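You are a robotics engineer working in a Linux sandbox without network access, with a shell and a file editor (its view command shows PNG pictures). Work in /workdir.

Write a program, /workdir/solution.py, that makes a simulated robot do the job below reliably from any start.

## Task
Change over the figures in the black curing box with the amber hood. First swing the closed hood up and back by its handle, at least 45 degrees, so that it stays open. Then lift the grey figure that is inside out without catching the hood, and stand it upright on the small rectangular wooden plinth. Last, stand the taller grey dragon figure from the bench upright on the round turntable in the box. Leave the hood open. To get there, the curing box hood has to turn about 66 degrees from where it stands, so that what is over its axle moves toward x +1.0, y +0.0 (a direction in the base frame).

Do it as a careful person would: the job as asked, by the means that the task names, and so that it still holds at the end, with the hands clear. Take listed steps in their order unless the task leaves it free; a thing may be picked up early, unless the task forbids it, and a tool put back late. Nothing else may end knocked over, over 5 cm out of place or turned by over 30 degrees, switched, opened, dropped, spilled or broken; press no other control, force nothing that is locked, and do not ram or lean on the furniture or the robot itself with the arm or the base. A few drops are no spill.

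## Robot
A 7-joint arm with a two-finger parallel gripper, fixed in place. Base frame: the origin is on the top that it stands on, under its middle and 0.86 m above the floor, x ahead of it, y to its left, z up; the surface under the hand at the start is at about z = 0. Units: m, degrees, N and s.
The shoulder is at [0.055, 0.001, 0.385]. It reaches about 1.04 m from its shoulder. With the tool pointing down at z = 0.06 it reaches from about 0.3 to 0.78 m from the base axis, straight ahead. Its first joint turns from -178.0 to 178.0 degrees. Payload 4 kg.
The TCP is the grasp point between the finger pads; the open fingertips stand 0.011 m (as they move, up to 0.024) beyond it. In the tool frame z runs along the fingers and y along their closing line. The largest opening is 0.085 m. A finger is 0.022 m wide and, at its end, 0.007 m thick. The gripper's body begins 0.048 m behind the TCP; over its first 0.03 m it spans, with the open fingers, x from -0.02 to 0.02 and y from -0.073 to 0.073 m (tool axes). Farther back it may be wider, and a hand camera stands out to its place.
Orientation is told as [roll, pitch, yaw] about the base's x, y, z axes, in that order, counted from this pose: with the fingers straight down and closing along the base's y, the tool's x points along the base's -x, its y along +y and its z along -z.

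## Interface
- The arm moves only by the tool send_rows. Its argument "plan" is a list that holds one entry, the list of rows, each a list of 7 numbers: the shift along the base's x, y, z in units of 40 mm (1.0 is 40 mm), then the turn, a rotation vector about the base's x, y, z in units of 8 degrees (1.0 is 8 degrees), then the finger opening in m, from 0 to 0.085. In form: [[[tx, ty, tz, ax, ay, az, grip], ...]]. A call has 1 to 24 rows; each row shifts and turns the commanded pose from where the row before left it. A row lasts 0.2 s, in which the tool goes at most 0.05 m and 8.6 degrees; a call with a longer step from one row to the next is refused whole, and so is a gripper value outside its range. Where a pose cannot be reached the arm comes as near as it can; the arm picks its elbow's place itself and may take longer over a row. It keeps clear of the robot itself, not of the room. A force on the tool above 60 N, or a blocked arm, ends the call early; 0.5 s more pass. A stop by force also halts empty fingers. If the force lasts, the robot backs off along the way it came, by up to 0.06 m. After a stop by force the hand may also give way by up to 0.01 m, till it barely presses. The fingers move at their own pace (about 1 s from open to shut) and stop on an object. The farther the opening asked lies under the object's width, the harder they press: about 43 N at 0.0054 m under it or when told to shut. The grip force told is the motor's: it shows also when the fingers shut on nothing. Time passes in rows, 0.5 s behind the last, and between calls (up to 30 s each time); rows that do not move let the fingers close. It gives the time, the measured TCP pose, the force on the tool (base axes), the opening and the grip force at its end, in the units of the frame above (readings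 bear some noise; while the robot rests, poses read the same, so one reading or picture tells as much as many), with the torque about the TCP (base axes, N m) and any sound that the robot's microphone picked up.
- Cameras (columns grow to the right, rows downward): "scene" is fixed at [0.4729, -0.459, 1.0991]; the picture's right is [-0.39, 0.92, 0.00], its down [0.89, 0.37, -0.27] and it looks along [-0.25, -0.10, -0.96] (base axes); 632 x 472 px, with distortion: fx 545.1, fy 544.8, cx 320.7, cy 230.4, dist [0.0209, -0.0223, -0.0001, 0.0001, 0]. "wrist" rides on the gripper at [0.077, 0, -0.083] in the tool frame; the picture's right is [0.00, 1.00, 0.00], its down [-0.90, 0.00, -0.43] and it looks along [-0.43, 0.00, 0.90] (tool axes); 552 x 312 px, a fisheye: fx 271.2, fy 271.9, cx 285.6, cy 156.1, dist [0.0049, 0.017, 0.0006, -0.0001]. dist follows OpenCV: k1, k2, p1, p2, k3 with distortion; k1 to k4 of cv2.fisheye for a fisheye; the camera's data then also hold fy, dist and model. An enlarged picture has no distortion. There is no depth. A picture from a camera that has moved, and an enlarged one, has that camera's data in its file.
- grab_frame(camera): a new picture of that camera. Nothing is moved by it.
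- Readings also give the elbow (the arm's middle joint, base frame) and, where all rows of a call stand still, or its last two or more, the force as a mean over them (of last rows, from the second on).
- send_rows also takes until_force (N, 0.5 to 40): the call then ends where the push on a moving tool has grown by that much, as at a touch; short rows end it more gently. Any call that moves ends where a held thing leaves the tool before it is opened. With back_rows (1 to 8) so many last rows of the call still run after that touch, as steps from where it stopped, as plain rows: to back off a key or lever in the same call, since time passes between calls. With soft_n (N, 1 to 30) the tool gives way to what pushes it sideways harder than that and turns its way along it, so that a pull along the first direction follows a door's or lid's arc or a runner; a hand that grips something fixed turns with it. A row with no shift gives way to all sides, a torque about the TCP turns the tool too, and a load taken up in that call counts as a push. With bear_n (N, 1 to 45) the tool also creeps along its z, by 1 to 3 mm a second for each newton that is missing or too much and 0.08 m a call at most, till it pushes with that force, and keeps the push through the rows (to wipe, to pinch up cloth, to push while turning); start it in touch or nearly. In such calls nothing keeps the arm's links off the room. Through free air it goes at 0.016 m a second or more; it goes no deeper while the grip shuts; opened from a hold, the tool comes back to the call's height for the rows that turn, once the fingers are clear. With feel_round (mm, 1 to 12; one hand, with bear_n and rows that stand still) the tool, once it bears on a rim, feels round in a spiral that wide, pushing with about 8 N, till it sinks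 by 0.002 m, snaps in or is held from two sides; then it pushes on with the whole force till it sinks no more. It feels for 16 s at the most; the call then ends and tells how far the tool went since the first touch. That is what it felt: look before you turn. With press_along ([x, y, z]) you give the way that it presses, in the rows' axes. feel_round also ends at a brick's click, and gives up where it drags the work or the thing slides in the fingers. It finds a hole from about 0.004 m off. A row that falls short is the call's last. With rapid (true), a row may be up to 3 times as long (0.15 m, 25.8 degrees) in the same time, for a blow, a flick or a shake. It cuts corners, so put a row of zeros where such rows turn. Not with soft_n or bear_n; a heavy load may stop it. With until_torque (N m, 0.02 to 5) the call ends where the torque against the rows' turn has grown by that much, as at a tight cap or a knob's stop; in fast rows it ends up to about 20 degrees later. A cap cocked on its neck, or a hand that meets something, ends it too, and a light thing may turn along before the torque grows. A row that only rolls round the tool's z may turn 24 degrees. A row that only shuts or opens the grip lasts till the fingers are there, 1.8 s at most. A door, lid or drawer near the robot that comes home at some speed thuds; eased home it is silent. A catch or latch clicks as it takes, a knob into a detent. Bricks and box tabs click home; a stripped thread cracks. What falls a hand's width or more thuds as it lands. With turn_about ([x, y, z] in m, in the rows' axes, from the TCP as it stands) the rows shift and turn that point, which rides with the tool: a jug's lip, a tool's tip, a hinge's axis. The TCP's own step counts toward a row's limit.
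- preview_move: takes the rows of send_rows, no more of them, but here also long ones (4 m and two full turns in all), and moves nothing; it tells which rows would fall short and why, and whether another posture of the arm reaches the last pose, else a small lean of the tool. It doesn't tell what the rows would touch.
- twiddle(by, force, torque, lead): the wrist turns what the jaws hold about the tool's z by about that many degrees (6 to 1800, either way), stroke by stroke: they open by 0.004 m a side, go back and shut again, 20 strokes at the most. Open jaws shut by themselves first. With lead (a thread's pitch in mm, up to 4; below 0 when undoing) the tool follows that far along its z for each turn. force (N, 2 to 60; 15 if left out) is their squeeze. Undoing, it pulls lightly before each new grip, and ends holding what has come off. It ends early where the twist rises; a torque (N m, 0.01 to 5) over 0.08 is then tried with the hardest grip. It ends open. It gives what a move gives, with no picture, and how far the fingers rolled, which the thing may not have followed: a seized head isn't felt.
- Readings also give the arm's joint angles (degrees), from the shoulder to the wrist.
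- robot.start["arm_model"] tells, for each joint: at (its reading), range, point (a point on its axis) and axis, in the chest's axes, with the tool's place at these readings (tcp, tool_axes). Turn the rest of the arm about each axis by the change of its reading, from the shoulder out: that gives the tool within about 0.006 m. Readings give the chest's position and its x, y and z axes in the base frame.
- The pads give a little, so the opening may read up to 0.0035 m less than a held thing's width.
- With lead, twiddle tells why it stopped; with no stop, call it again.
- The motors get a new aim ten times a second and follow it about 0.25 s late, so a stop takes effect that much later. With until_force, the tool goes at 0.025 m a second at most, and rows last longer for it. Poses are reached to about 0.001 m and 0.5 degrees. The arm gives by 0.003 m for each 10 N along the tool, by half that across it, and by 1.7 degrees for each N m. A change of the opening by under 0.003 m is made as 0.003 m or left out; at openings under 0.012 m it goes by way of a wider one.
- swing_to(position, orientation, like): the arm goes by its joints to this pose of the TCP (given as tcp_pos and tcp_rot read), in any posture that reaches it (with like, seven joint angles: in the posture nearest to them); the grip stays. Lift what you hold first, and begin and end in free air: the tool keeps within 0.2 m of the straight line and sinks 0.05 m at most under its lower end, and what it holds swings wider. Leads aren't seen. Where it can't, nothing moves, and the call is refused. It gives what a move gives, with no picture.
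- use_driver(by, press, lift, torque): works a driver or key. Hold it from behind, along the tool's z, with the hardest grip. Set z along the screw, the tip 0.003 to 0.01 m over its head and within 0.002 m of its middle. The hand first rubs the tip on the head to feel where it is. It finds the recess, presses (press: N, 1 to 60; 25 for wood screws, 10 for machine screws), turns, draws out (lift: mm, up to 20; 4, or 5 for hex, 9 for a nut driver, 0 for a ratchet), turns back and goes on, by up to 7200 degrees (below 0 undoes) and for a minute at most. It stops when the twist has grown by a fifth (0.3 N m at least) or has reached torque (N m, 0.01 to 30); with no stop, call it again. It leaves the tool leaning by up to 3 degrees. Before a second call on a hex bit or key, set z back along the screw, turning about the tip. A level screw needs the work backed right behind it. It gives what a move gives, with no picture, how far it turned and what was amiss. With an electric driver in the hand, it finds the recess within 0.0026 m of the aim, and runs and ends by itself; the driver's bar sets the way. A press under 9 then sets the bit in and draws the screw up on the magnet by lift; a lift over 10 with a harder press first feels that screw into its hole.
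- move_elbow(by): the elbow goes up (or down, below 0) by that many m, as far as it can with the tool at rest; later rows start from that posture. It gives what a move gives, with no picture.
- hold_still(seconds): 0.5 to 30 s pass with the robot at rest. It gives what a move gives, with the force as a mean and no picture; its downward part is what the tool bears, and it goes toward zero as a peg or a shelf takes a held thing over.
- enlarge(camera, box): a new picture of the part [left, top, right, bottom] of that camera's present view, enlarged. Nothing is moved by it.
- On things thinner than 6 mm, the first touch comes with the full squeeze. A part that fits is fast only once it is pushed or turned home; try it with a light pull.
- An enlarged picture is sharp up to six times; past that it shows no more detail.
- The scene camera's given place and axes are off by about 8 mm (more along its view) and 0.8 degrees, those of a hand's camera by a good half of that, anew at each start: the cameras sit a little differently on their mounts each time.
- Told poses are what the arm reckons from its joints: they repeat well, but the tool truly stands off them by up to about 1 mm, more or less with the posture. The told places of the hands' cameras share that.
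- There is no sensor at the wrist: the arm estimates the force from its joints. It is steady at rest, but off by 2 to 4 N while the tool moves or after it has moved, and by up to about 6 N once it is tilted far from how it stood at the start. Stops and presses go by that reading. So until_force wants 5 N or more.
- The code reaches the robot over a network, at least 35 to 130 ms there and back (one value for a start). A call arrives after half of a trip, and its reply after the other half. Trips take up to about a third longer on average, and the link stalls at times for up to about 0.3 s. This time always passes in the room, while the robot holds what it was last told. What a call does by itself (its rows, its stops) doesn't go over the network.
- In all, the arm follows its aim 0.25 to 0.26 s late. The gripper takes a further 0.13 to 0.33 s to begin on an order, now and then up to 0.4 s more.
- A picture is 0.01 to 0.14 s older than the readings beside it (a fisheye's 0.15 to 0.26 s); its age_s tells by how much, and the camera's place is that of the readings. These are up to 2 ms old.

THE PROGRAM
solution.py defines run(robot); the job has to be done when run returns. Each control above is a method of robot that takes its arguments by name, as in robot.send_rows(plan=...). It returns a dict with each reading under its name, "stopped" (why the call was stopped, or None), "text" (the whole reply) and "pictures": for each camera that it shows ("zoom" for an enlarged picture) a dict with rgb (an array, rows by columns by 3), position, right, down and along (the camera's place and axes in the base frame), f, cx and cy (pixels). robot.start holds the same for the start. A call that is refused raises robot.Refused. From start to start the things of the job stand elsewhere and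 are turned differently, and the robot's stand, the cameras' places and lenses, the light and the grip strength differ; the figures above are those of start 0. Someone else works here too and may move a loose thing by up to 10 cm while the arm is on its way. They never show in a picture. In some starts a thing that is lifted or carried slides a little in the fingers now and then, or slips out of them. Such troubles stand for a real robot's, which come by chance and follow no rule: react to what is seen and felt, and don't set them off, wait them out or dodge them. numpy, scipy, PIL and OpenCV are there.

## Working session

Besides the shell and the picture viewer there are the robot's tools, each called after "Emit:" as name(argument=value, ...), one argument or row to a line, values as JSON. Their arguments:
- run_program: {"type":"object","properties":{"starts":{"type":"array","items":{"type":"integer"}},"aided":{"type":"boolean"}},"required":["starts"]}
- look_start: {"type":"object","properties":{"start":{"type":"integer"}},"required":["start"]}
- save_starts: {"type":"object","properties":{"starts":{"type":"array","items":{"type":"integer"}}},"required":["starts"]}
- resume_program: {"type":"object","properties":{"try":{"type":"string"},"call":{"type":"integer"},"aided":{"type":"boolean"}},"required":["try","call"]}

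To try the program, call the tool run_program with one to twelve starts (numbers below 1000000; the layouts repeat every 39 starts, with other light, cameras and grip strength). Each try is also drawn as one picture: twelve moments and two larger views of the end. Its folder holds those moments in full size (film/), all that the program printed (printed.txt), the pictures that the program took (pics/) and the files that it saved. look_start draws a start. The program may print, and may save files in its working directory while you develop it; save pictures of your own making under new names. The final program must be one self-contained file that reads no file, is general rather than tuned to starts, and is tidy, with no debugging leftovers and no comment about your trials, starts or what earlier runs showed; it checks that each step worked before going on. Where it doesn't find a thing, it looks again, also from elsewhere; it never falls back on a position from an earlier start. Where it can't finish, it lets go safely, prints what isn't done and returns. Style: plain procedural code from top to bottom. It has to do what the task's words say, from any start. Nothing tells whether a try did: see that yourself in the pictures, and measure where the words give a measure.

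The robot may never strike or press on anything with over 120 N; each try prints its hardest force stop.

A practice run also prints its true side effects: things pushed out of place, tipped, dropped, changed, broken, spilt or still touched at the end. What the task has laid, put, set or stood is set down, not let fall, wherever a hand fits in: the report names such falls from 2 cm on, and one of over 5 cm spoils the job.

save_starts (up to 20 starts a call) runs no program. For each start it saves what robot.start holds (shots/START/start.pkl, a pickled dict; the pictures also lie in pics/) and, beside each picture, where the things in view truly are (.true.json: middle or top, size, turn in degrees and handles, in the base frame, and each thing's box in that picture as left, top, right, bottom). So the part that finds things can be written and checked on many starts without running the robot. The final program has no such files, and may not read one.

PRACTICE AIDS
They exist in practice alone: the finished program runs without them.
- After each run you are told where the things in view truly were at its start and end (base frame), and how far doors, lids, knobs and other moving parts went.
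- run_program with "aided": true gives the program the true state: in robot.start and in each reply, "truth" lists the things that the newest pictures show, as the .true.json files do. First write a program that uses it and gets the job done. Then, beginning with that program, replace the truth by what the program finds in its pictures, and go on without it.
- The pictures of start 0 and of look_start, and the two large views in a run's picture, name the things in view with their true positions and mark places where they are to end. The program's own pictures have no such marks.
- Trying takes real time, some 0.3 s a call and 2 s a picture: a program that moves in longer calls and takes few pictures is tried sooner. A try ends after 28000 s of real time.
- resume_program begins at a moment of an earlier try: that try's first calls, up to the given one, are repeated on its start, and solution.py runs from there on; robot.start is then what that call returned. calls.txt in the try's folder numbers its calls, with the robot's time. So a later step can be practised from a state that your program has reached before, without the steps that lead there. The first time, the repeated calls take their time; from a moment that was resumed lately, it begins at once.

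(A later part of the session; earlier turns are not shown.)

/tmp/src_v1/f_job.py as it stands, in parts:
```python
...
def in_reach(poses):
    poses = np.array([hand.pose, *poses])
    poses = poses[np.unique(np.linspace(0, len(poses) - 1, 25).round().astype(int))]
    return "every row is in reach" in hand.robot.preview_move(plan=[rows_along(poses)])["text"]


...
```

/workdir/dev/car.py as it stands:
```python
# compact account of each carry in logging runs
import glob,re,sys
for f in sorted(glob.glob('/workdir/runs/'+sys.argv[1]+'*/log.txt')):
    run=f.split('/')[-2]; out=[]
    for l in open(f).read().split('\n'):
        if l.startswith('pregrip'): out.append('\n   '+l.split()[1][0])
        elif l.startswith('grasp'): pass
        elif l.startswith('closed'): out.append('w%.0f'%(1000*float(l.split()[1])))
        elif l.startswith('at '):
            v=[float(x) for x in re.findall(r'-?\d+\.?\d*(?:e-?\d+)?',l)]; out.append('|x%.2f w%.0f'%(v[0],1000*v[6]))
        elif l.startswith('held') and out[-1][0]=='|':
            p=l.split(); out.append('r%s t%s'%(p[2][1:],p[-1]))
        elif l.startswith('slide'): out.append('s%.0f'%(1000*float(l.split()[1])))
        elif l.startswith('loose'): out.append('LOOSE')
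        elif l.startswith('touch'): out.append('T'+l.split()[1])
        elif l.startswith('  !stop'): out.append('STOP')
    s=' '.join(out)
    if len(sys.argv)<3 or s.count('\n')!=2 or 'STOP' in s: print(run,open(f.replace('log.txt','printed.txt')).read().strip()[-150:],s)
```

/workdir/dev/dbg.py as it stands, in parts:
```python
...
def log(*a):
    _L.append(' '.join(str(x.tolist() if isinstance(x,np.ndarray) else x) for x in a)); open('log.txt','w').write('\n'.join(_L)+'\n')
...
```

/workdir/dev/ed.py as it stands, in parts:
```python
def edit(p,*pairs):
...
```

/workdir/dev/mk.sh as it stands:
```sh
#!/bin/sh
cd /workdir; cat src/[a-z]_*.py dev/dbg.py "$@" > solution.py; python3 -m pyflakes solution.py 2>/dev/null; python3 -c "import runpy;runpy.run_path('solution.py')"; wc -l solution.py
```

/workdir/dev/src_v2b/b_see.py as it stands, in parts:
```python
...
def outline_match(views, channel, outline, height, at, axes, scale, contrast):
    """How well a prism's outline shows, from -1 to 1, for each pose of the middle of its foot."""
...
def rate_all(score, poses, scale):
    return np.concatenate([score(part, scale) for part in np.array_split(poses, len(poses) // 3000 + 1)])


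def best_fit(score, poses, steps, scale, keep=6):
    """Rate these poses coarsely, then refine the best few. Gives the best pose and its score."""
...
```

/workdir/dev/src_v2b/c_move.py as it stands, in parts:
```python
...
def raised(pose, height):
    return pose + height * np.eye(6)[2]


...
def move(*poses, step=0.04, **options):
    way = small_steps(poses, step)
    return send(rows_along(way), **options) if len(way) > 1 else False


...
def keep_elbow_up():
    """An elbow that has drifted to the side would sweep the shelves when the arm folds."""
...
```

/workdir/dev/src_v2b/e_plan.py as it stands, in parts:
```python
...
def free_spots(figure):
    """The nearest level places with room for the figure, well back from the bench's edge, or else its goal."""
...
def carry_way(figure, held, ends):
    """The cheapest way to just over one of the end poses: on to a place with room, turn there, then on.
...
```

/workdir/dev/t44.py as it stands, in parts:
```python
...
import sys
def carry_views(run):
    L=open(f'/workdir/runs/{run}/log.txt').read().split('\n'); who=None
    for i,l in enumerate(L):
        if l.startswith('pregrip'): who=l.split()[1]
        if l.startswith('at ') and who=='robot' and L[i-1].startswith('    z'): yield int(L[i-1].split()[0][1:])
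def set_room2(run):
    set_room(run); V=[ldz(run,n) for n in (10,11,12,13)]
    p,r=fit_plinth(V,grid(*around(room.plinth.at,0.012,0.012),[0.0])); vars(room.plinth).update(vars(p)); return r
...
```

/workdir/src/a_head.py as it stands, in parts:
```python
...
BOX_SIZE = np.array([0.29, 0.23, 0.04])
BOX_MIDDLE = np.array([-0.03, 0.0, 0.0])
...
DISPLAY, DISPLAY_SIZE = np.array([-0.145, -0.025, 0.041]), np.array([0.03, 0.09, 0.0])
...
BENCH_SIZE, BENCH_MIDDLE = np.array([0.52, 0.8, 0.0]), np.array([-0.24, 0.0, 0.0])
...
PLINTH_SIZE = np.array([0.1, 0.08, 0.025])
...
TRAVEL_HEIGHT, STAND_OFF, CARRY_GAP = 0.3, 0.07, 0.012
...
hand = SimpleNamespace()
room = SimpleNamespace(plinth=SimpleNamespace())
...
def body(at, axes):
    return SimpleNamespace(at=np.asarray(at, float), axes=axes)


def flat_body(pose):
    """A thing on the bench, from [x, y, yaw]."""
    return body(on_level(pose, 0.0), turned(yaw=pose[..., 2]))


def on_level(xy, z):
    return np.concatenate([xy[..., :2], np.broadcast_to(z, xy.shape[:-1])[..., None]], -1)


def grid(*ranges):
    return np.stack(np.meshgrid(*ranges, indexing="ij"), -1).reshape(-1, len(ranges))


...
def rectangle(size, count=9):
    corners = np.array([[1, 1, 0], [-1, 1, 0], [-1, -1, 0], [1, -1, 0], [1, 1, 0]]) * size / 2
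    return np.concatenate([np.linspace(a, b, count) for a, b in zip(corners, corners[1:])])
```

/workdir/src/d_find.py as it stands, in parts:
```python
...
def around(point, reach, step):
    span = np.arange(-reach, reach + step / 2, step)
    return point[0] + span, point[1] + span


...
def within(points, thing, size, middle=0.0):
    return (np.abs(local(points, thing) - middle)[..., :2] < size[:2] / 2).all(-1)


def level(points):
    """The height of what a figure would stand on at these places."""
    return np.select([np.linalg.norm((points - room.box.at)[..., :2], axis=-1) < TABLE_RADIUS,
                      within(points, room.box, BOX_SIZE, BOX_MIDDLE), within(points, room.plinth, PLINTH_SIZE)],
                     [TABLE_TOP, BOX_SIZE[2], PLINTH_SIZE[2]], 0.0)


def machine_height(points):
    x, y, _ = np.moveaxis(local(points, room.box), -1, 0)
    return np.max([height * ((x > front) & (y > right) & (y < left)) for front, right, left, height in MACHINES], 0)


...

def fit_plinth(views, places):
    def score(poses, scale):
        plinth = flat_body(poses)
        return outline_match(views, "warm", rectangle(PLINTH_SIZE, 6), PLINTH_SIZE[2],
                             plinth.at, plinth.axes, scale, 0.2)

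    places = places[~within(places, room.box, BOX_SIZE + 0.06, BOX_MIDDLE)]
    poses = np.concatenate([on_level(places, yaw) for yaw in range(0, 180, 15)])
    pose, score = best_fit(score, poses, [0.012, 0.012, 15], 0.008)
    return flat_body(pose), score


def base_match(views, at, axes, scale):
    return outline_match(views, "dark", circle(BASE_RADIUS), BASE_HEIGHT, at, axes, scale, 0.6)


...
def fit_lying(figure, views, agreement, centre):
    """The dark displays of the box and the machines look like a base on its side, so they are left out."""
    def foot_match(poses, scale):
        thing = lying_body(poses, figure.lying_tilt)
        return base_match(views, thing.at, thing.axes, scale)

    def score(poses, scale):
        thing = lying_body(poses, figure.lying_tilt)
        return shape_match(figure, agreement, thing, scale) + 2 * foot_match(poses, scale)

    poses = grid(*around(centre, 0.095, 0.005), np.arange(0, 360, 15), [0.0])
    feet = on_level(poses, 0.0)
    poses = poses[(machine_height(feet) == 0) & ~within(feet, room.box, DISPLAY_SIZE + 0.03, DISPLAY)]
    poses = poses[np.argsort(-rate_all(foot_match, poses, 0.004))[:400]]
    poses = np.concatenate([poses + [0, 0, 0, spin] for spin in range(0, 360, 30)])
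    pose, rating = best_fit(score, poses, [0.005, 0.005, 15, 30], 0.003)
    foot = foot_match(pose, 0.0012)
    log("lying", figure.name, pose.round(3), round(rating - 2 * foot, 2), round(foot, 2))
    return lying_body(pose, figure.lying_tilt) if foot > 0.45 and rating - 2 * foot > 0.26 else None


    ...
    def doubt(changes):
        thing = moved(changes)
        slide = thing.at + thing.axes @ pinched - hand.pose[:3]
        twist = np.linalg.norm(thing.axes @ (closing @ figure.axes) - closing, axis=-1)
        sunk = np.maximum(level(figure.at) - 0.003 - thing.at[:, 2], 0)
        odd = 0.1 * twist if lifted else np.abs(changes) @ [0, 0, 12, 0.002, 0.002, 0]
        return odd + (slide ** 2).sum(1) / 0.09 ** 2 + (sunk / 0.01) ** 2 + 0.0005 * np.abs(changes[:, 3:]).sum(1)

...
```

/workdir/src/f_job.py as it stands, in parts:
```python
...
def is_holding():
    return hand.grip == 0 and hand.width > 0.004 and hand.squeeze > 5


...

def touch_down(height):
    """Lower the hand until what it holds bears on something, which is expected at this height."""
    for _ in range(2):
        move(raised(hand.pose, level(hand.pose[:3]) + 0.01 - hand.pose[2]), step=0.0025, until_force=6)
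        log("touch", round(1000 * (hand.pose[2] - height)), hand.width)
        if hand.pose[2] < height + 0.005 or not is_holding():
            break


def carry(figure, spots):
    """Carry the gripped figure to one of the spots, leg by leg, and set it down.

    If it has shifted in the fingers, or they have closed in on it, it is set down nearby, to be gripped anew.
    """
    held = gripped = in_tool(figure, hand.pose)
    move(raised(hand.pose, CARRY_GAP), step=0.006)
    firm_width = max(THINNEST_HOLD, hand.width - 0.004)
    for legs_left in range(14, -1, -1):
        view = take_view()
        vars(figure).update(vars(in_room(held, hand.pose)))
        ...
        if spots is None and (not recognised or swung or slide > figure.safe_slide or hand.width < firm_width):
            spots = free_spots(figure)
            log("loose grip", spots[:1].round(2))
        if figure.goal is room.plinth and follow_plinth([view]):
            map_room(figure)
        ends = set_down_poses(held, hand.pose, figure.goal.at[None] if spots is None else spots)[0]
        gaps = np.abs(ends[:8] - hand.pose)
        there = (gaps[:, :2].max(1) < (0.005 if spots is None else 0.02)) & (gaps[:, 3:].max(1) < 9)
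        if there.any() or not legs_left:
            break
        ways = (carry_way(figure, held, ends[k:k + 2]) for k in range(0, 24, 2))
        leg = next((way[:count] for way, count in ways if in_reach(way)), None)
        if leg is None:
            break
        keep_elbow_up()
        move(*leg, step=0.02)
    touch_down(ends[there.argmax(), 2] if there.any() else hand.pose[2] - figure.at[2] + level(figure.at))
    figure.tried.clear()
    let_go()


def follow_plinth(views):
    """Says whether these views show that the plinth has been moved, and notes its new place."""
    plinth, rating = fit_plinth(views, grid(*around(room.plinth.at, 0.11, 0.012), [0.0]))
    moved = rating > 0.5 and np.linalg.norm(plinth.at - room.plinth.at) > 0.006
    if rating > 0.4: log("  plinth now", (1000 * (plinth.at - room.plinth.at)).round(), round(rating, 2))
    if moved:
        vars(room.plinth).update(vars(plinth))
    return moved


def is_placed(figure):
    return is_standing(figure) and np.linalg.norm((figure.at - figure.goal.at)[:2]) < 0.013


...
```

View /workdir/dev/v.png

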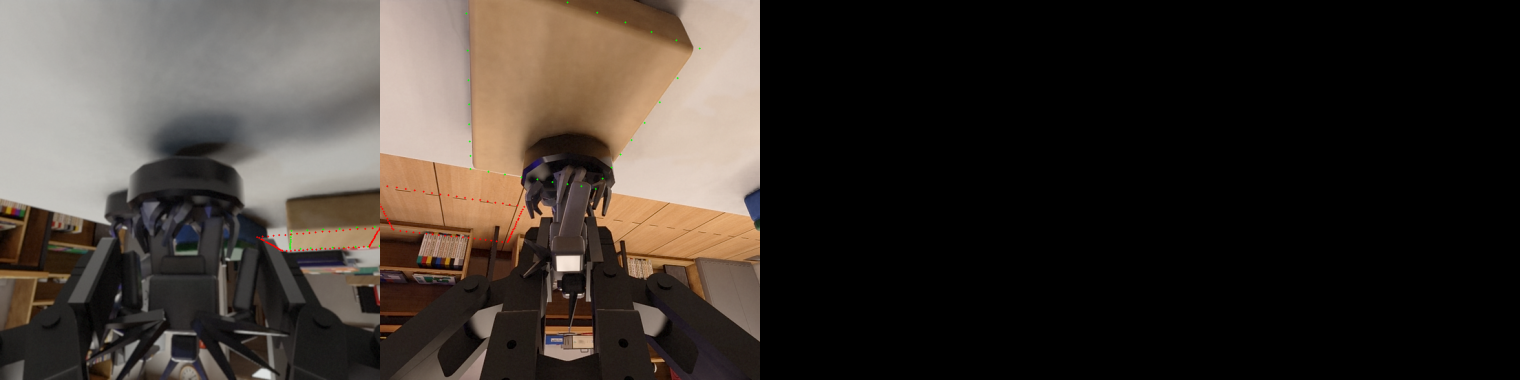

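```bash
cd /workdir/dev && python3 - <<'EOF'
from ed import edit
edit('d_find.py',
 (('def fit_plinth','def base_match'),'''def plinth_match(views, plinth, scale):
    return outline_match(views, "warm", rectangle(PLINTH_SIZE, 6), PLINTH_SIZE[2], plinth.at, plinth.axes, scale, 0.2)


def fit_plinth(views, places):
    """The floor is wooden too, so a fit counts only if it lies well on the bench."""
    def score(poses, scale):
        on_bench = within(on_level(poses, 0.0), room.box, BENCH_SIZE - 0.02, BENCH_MIDDLE)
        return plinth_match(views, flat_body(poses), scale) * on_bench

    places = places[~within(places, room.box, BOX_SIZE + 0.06, BOX_MIDDLE)]
    poses = np.concatenate([on_level(places, yaw) for yaw in range(0, 180, 15)])
    pose, score = best_fit(score, poses, [0.012, 0.012, 15], 0.008)
    return flat_body(pose), score


'''))
edit('f_job.py',
 (('def touch_down','def carry'),'''def touch_down(height):
    """Lower the hand until what it holds bears on something, expected at this height. Says whether it does."""
    for _ in range(2):
        borne = move(raised(hand.pose, level(hand.pose[:3]) + 0.01 - hand.pose[2]), step=0.0025, until_force=6)
        log("touch", round(1000 * (hand.pose[2] - height)), hand.width, borne)
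        if hand.pose[2] < height + 0.005 or not is_holding():
            break
    return borne


'''),
 (('        if there.any() or not legs_left:','    figure.tried.clear()'),'''        leg = next_leg(figure, held, ends) if legs_left and not there.any() else None
        if leg is not None:
            keep_elbow_up()
            move(*leg, step=0.02)
        elif touch_down(ends[there.argmax(), 2] if there.any() else hand.pose[2] - figure.at[2] + level(figure.at)):
            break
        else:
            spots = free_spots(figure)
'''),
 ('def carry(figure, spots):','''def next_leg(figure, held, ends):
    """The first leg of the best way that the arm can follow to one of the end poses, or None."""
    ways = (carry_way(figure, held, ends[k:k + 2]) for k in range(0, 24, 2))
    return next((way[:count] for way, count in ways if in_reach(way)), None)


def carry(figure, spots):'''),
 ('''and set it down.
''','''and let go once it is felt to stand.
'''),
 (('def follow_plinth','def is_placed'),'''def follow_plinth(views):
    """Says whether these views show the plinth clearly better at a new place, and notes that place."""
    plinth, rating = fit_plinth(views, grid(*around(room.plinth.at, 0.11, 0.012), [0.0]))
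    moved = rating > max(0.55, plinth_match(views, room.plinth, 0.002) + 0.2)
    if rating > 0.4: log("  plinth now", (1000 * (plinth.at - room.plinth.at)).round(), round(rating, 2), round(plinth_match(views, room.plinth, 0.002), 2), moved)
    if moved:
        vars(room.plinth).update(vars(plinth))
    return moved


'''))
EOF
cat > t45.py <<'EOF'
# follow_plinth on carry views: false alarms, and detection when the believed place is shifted
from t44 import *
k=int(sys.argv[1]); rng=np.random.default_rng(k); fa=0; N=0; det=[]
for run in sorted(glob.glob('/workdir/runs/0[234]*/log.txt'))[k::2]:
    run=run.split('/')[-2]
    if not (run[:3] in('025','026','027','028','031','032','044','045')): continue
    if set_room2(run)<0.5: continue
    true=body(room.plinth.at,room.plinth.axes); a=rng.uniform(0,6.28); off=rng.uniform(0.03,0.1)*np.array([np.cos(a),np.sin(a),0]); got=False
    for n in carry_views(run):
        v=ldz(run,n); vars(room.plinth).update(vars(true)); N+=1
        if follow_plinth([v]): fa+=1; print('false',run,n,mm(room.plinth.at-true.at))
        if not got:
            room.plinth.at=true.at+off; room.plinth.axes=true.axes
            if follow_plinth([v]): got=True; det.append(round(1000*np.linalg.norm(room.plinth.at-true.at)))
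    if not got: det.append(None)
print(N,fa,det)
EOF
(python3 t45.py 0 & python3 t45.py 1; wait); cd ..; grep -h -m1 '^grasp' runs/04[45]*/log.txt | awk '{printf "%s ", $9}'; grep -h '^plinth' runs/0[2-4]*/log.txt | tr -d '[,' | awk '{print $2}' | sort -n | head -3
```

```text
false 025_start15 25 [ 2.  -0.2  0. ]
false 026_start45 26 [5.2 0.8 0. ]
false 027_start70 26 [2.2 1.4 0. ]
false 031_start346 26 [3.6 3.4 0. ]
false 044_start2047 26 [ 1.2 -2.   0. ]
false 044_start2049 28 [-2.8 -3.6  0. ]
152 6 [1, 2, 3, 5, 3, 4, 3, 0, 1, 3, 1, 4, 1, 1, 2, 3, 1, 3, 2, 2, 5, 1, 1, 2, 4, 3, 2, 4, 1, 2, 1, 1, 2]
false 027_start63 27 [2.8 0.8 0. ]
false 028_start75 32 [-3.4 -2.   0. ]
false 032_start1021 28 [3.4 1.  0. ]
false 032_start1027 26 [3.8 2.4 0. ]
false 045_start2058 27 [4.8 1.  0. ]
155 5 [1, 2, 2, 2, 2, 1, 1, 1, 3, 1, 2, 1, 3, 2, 1, 6, 3, 2, 2, None, 1, 1, 3, 5, 2, 3, 1, 1, 1, 1, 2, 1, 4]
-68 12 -88 4 -20 0 0 112 -76 92 16 -88 -164 4 160 104 -0.002
-0.002
-0.001
```

```bash
cd /workdir/dev && python3 - <<'EOF'
from ed import edit
edit('f_job.py',
 ('''    moved = rating > max(0.55, plinth_match(views, room.plinth, 0.002) + 0.2)
''','''    better = rating > max(0.55, plinth_match(views, room.plinth, 0.002) + 0.2)
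    moved = better and np.linalg.norm(plinth.at - room.plinth.at) > 0.007
'''))
EOF
cat > g5.py <<'EOF'

# ---- experiment: first carry aims at a false plinth beyond the bench's edge
_carry, _follow = carry, follow_plinth
def carry(figure, spots):
    global carry, follow_plinth
    room.plinth.at=np.array([-0.085,-0.55,0]); follow_plinth=lambda v: False
    _carry(figure, spots)
    carry, follow_plinth = _carry, _follow
EOF
cd .. && sh dev/mk.sh dev/g5.py
```

```text
1289 solution.py
```

Emit:
run_program(
  starts=[2053],
  aided=true,
)

```text
start 2053: the program crashed; ended at 134 s after 95 calls; force stops 0; side effects: casting is still touched; picture: runs/046_start2053/film.png
truly, at the start (base frame, m): curing box hood middle [0.464, -0.64, 0.125], turned to -0.0 degrees (shut 0.0, open 85.0); statue plinth middle [0.104, -0.738, 0.013], turned 78.0 degrees; raw dragon casting middle [0.21, -0.579, 0.053], turned -29.0 degrees; water jug middle [0.145, -0.33, 0.073], turned -90.0 degrees
truly, at the end (base frame, m): curing box hood middle [0.607, -0.64, 0.157], turned to 72.9 degrees (shut 0.0, open 85.0); raw robot casting middle [-0.084, -0.55, 0.024], turned 81.0 degrees; statue plinth middle [0.104, -0.738, 0.013], turned 78.0 degrees; raw dragon casting middle [0.21, -0.579, 0.053], turned -29.0 degrees; curing box turntable top top [0.465, -0.64, 0.048], turned -89.0 degrees; sponge middle [0.008, -0.77, 0.016]; water jug middle [0.145, -0.33, 0.073], turned -90.0 degrees; bright paint pot middle [0.228, -0.77, 0.023], turned 0.0 degrees; curing box start button middle [0.32, -0.57, 0.043], slid to -0.0 (shut 0.0, open 0.002); bright paint pot middle [0.228, -0.82, 0.023], turned 0.0 degrees
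truly, parts that move: curing box hood turns from 0 (shut) to 85 (open) degrees: -0 at the start, -0 to 74.3 on the way, 72.9 at the end; ultrasonic bath start button slides from 0 (shut) to 2 (open) mm: -0 at the start, -0 to -0 on the way, -0 at the end; ultrasonic bath time knob turns from 0 (shut) to 60 (open) degrees: 0 at the start, 0 to 0 on the way, 0 at the end; curing box start button slides from 0 (shut) to 2 (open) mm: -0 at the start, -0 to -0 on the way, -0 at the end; paint mixer shake button slides from 0 (shut) to 2 (open) mm: -0 at the start, -0 to -0 on the way, -0 at the end; badge press lever turns from 0 (shut) to 35 (open) degrees: -0 at the start, -0 to -0 on the way, -0 at the end; paint mixer spinning cup turns from 0 (shut) to 360 (open) degrees: 0 at the start, 0 to 0 on the way, 0 at the end; badge press ram slides from 0 (shut) to 87 (open) mm: -0 at the start, -0 to -0 on the way, -0 at the end
  return _methods._mean(a, axis=axis, dtype=dtype,
  ret = ret.dtype.type(ret / rcount)
Traceback (most recent call last):
  File "solution.py", line 1281, in run
    np.set_printoptions(suppress=True); _run(_wrap(robot)); log('end',hand.robot.t)
                                        ~~~~^^^^^^^^^^^^^^
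  File "solution.py", line 1235, in run
    put_in_place(robot_figure)
    ~~~~~~~~~~~~^^^^^^^^^^^^^^
  File "solution.py", line 1216, in put_in_place
    carry(figure, spots)
    ~~~~~^^^^^^^^^^^^^^^
  File "solution.py", line 1288, in carry
    _carry(figure, spots)
    ~~~~~~^^^^^^^^^^^^^^^
  File "solution.py", line 1164, in carry
    recognised = follow_held(figure, view, lifted=True)
  File "solution.py", line 705, in follow_held
    change, rating = best_fit(score, changes[doubt(changes) < 0.17], [0.004, 0.004, 0.006, 12, 12, 20], 0.003)
                     ~~~~~~~~^^^^^^^^^^^^^^^^^^^^^^^^^^^^^^^^^^^^^^^^^^^^^^^^^^^^^^^^^^^^^^^^^^^^^^^^^^^^^^^^^
  File "solution.py", line 242, in best_fit
    rated = rate_all(score, poses, scale)
  File "solution.py", line 236, in rate_all
    return np.concatenate([score(part, scale) for part in np.array_split(poses, len(poses) // 3000 + 1)])
                           ~~~~~^^^^^^^^^^^^^
  File "solution.py", line 698, in score
    now = grain(view, placed(points, thing.at, thing.axes), scale)
  File "solution.py", line 194, in grain
    return np.nan_to_num(sample(view, "grain", project(view, points), blur))
                         ~~~~~~^^^^^^^^^^^^^^^^^^^^^^^^^^^^^^^^^^^^^^^^^^^^
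  File "solution.py", line 179, in sample
    blur = max(0.7, round(2 * blur) / 2)
                    ~~~~~^^^^^^^^^^
ValueError: cannot convert float NaN to integer
```

```bash
cd /workdir && grep '^at \|^touch\|^way\|^fit\|^grasp\|^plinth\|loose' runs/046*/log.txt | cut -c1-120 | sed -n 1,40p
```

```text
plinth [0.104, -0.738, 0.0] 0.84
fit dragon [0.21, -0.579, 329.25] 0.72 1.3
fit robot figure [0.48, -0.657, 75.0] 0.69 1.07
grasp [0.477, -0.656, 0.097, 0.0, -38.0, -17.0] rel 92 [2.66, 2.67] [2.66]
at [0.476, -0.656, 0.109, 0.1, -37.9, -17.4] 0.0628 30
way 0.046 [-0.087, -0.548, 0.108, 0.1, -37.9, -17.4] drop 0.06 leg 0.17 0.64
at [0.322, -0.724, 0.1, 0.1, -37.9, -17.4] 0.0628 31
way 0.035 [-0.087, -0.548, 0.108, 0.1, -37.9, -17.4] drop 0.06 leg 0.3 0.46
at [0.05, -0.629, 0.073, 0.0, -37.9, -17.3] 0.0628 30
way 0.013 [-0.087, -0.548, 0.109, -0.0, -37.9, -17.3] drop 0.06 leg 0.16 0.16
at [-0.087, -0.548, 0.108, 0.0, -37.9, -17.3] 0.0628 30
touch -37 0.0628 False
at [-0.088, -0.548, 0.036, 0.0, -37.9, -17.3] 0.0628 30
```

```bash
cd /workdir/dev && python3 - <<'EOF'
from ed import edit
edit('d_find.py',
 ('''        change, rating = best_fit(score, changes[doubt(changes) < 0.17], [0.004, 0.004, 0.006, 12, 12, 20], 0.003)
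''','''        doubts = doubt(changes)
        likely = changes[doubts < doubts.min() + 0.17]
        change, rating = best_fit(score, likely, [0.004, 0.004, 0.006, 12, 12, 20], 0.003)
'''),
 ('''    poses = poses[(machine_height(feet) == 0) & ~within(feet, room.box, DISPLAY_SIZE + 0.03, DISPLAY)]
    poses = poses[np.argsort(-rate_all(foot_match, poses, 0.004))[:400]]
''','''    left_out = (machine_height(feet) > 0) | within(feet, room.box, DISPLAY_SIZE + 0.03, DISPLAY)
    poses = poses[np.argsort(2 * left_out - rate_all(foot_match, poses, 0.004))[:400]]
'''))
edit('f_job.py',
 (('def touch_down','def next_leg'),'''def touch_down(height):
    """Lower the hand until what it holds bears on something, expected at this height. Says whether it does."""
    for _ in range(2):
        borne = move(raised(hand.pose, level(hand.pose[:3]) + 0.01 - hand.pose[2]), step=0.0025, until_force=6)
        log("touch", round(1000 * (hand.pose[2] - height)), hand.width, borne)
        if hand.pose[2] < height + 0.005 or not is_holding():
            break
    return borne


'''),
 (('        leg = next_leg(','    figure.tried.clear()'),'''        leg = next_leg(figure, held, ends) if legs_left and not there.any() else None
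        if leg is None:
            height = ends[there.argmax(), 2] if there.any() else hand.pose[2] - figure.at[2] + level(figure.at)
            if touch_down(height) or not legs_left:
                break
            spots, leg = free_spots(figure), [raised(hand.pose, height + CARRY_GAP - hand.pose[2])]
        keep_elbow_up()
        move(*leg, step=0.02)
'''))
EOF
cd .. && sh dev/mk.sh dev/g5.py; sed -n '/^def carry(/,/^def follow_plinth/p' src/f_job.py
```

```text
1291 solution.py
def carry(figure, spots):
    """Carry the gripped figure to one of the spots, leg by leg, and let go once it is felt to stand.

    If it has shifted in the fingers, or they have closed in on it, it is set down nearby, to be gripped anew.
    """
    held = gripped = in_tool(figure, hand.pose)
    move(raised(hand.pose, CARRY_GAP), step=0.006)
    firm_width = max(THINNEST_HOLD, hand.width - 0.004)
    for legs_left in range(14, -1, -1):
        view = take_view()
        vars(figure).update(vars(in_room(held, hand.pose)))
        log("at", hand.pose.round(3), hand.width, round(hand.squeeze))
        if not is_holding():
            return let_go()
        recognised = follow_held(figure, view, lifted=True)
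        held = in_tool(figure, hand.pose)
        slide = local(np.zeros(3), held)[2] - local(np.zeros(3), gripped)[2]
        swung = held.axes[:, 2] @ gripped.axes[:, 2] < 0.94
        log("slide", round(slide, 4))
        if spots is None and (not recognised or swung or slide > figure.safe_slide or hand.width < firm_width):
            spots = free_spots(figure)
            log("loose grip", spots[:1].round(2))
        if figure.goal is room.plinth and follow_plinth([view]):
            map_room(figure)
        ends = set_down_poses(held, hand.pose, figure.goal.at[None] if spots is None else spots)[0]
        gaps = np.abs(ends[:8] - hand.pose)
        there = (gaps[:, :2].max(1) < (0.005 if spots is None else 0.02)) & (gaps[:, 3:].max(1) < 9)
        leg = next_leg(figure, held, ends) if legs_left and not there.any() else None
        if leg is None:
            height = ends[there.argmax(), 2] if there.any() else hand.pose[2] - figure.at[2] + level(figure.at)
            if touch_down(height) or not legs_left:
                break
            spots, leg = free_spots(figure), [raised(hand.pose, height + CARRY_GAP - hand.pose[2])]
        keep_elbow_up()
        move(*leg, step=0.02)
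    figure.tried.clear()
    let_go()


def follow_plinth(views):
```

Emit:
run_program(
  starts=[2053],
  aided=true,
)

```text
start 2053: the program ran to its end; ended at 338 s after 258 calls; force stops 0; side effects: none; picture: runs/047_start2053/film.png
truly, at the start (base frame, m): curing box hood middle [0.464, -0.64, 0.125], turned to -0.0 degrees (shut 0.0, open 85.0); statue plinth middle [0.104, -0.738, 0.013], turned 78.0 degrees; raw dragon casting middle [0.21, -0.579, 0.053], turned -29.0 degrees; water jug middle [0.145, -0.33, 0.073], turned -90.0 degrees
truly, at the end (base frame, m): curing box hood middle [0.604, -0.64, 0.158], turned to 71.7 degrees (shut 0.0, open 85.0); raw robot casting middle [0.105, -0.739, 0.061], turned 53.0 degrees; statue plinth middle [0.104, -0.738, 0.013], turned 78.0 degrees; raw dragon casting middle [0.465, -0.641, 0.101], turned -22.0 degrees; curing box turntable top top [0.465, -0.64, 0.048], turned -85.0 degrees; water jug middle [0.145, -0.33, 0.073], turned -90.0 degrees; curing box start button middle [0.32, -0.57, 0.043], slid to -0.0 (shut 0.0, open 0.002); ultrasonic bath start button middle [0.392, -0.365, 0.103], slid to -0.0 (shut 0.0, open 0.002); ultrasonic bath time knob middle [0.39, -0.31, 0.109], turned to 0.0 degrees (shut 0.0, open 60.0); bright paint pot middle [0.228, -0.77, 0.023], turned 0.0 degrees; cleaning tank middle [0.52, -0.37, 0.118], turned 0.0 degrees; curing box turntable middle [0.465, -0.64, 0.045], turned to -4.9 degrees (shut 0.0, open 360.0)
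truly, parts that move: curing box hood turns from 0 (shut) to 85 (open) degrees: -0 at the start, -0 to 73.7 on the way, 71.7 at the end; ultrasonic bath start button slides from 0 (shut) to 2 (open) mm: -0 at the start, -0 to -0 on the way, -0 at the end; ultrasonic bath time knob turns from 0 (shut) to 60 (open) degrees: 0 at the start, 0 to 0 on the way, 0 at the end; curing box start button slides from 0 (shut) to 2 (open) mm: -0 at the start, -0 to -0 on the way, -0 at the end; paint mixer shake button slides from 0 (shut) to 2 (open) mm: -0 at the start, -0 to -0 on the way, -0 at the end; badge press lever turns from 0 (shut) to 35 (open) degrees: -0 at the start, -0 to -0 on the way, -0 at the end; paint mixer spinning cup turns from 0 (shut) to 360 (open) degrees: 0 at the start, 0 to 0 on the way, 0 at the end; badge press ram slides from 0 (shut) to 87 (open) mm: -0 at the start, -0 to -0 on the way, -0 at the end
```

```bash
cd /workdir && grep '^at \|^touch\|^way\|^fit\|^grasp\|^plinth\|loose' runs/047*/log.txt | cut -c1-100 | sed -n 10,32p
```

```text
way 0.012 [-0.088, -0.547, 0.111, -0.4, -37.7, -17.1] drop 0.06 leg 0.16 0.16
at [-0.088, -0.548, 0.11, -0.4, -37.7, -17.1] 0.0624 30
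touch -40 0.0624 False
at [-0.088, -0.547, 0.088, 0.0, -37.8, -17.0] 0.0624 31
way 0.015 [0.093, -0.577, 0.063, 0.0, -37.8, -47.0] drop 0.06 leg 0.16 0.21
at [0.071, -0.575, 0.074, 0.0, -37.8, -17.0] 0.0624 31
way 0.003 [0.093, -0.577, 0.063, 0.0, -37.8, -47.0] drop 0.024 leg 0.05 0.05
at [0.093, -0.576, 0.063, 0.0, -37.6, -47.0] 0.0624 30
touch -1 0.0624 True
plinth [0.105, -0.738, 0.0] 0.84
fit robot figure [0.096, -0.579, 52.5] 0.8 1.4
grasp [0.094, -0.576, 0.049, 0.0, -38.0, -43.5] rel 96 [1.86, 1.96] [1.86]
plinth [0.104, -0.738, 0.0] 0.84
fit robot figure [0.096, -0.578, 51.75] 0.81 1.41
grasp [0.094, -0.577, 0.049, -0.0, -31.0, -32.25] rel 84 [1.85, 1.93] [2.16]
at [0.094, -0.577, 0.062, -0.2, -30.8, -32.1] 0.0624 31
way 0.009 [0.102, -0.737, 0.087, -0.2, -30.8, -32.1] drop 0.037 leg 0.05 0.16
at [0.096, -0.628, 0.07, -0.2, -30.8, -32.1] 0.0624 30
way 0.007 [0.102, -0.737, 0.087, -0.2, -30.8, -32.1] drop 0.037 leg 0.11 0.11
at [0.102, -0.738, 0.087, -0.2, -30.8, -32.1] 0.0624 30
touch 0 0.0624 True
fit robot figure [0.104, -0.739, 57.45] 0.74 1.33
plinth [0.104, -0.738, 0.0] 0.79
```

```bash
cd /workdir && grep -A5 'grasp \[0.094' runs/047*/log.txt | grep -v '^    z' | cut -c1-140; grep -h '^last look' runs/04[45]*/log.txt | awk '{printf "%s ",$3}'; sh dev/mk.sh; cp -r src dev/src_v3
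```

```text
grasp [0.094, -0.576, 0.049, 0.0, -38.0, -43.5] rel 96 [1.86, 1.96] [1.86]
last look 0.48
--
grasp [0.094, -0.577, 0.049, -0.0, -31.0, -32.25] rel 84 [1.85, 1.93] [2.16]
last look 0.6
pregrip robot figure [0.0959, -0.5782, 0.0] [[0.619, -0.785, 0.0], [0.785, 0.619, 0.0], [0.0, 0.0, 1.0]]
closed 0.0624 30.6
0.38 0.31 0.75 0.43 0.77 0.35 0.28 0.63 0.62 0.35 0.33 0.74 0.41 0.16 0.67 0.66 0.32 0.63 0.47 0.71 0.39 0.67 0.34 0.74 0.34 0.56 0.44 0.7 0.29 0.76 0.33 0.75 0.69 0.41 0.71 0.32 0.59 0.35 0.26 1283 solution.py
```

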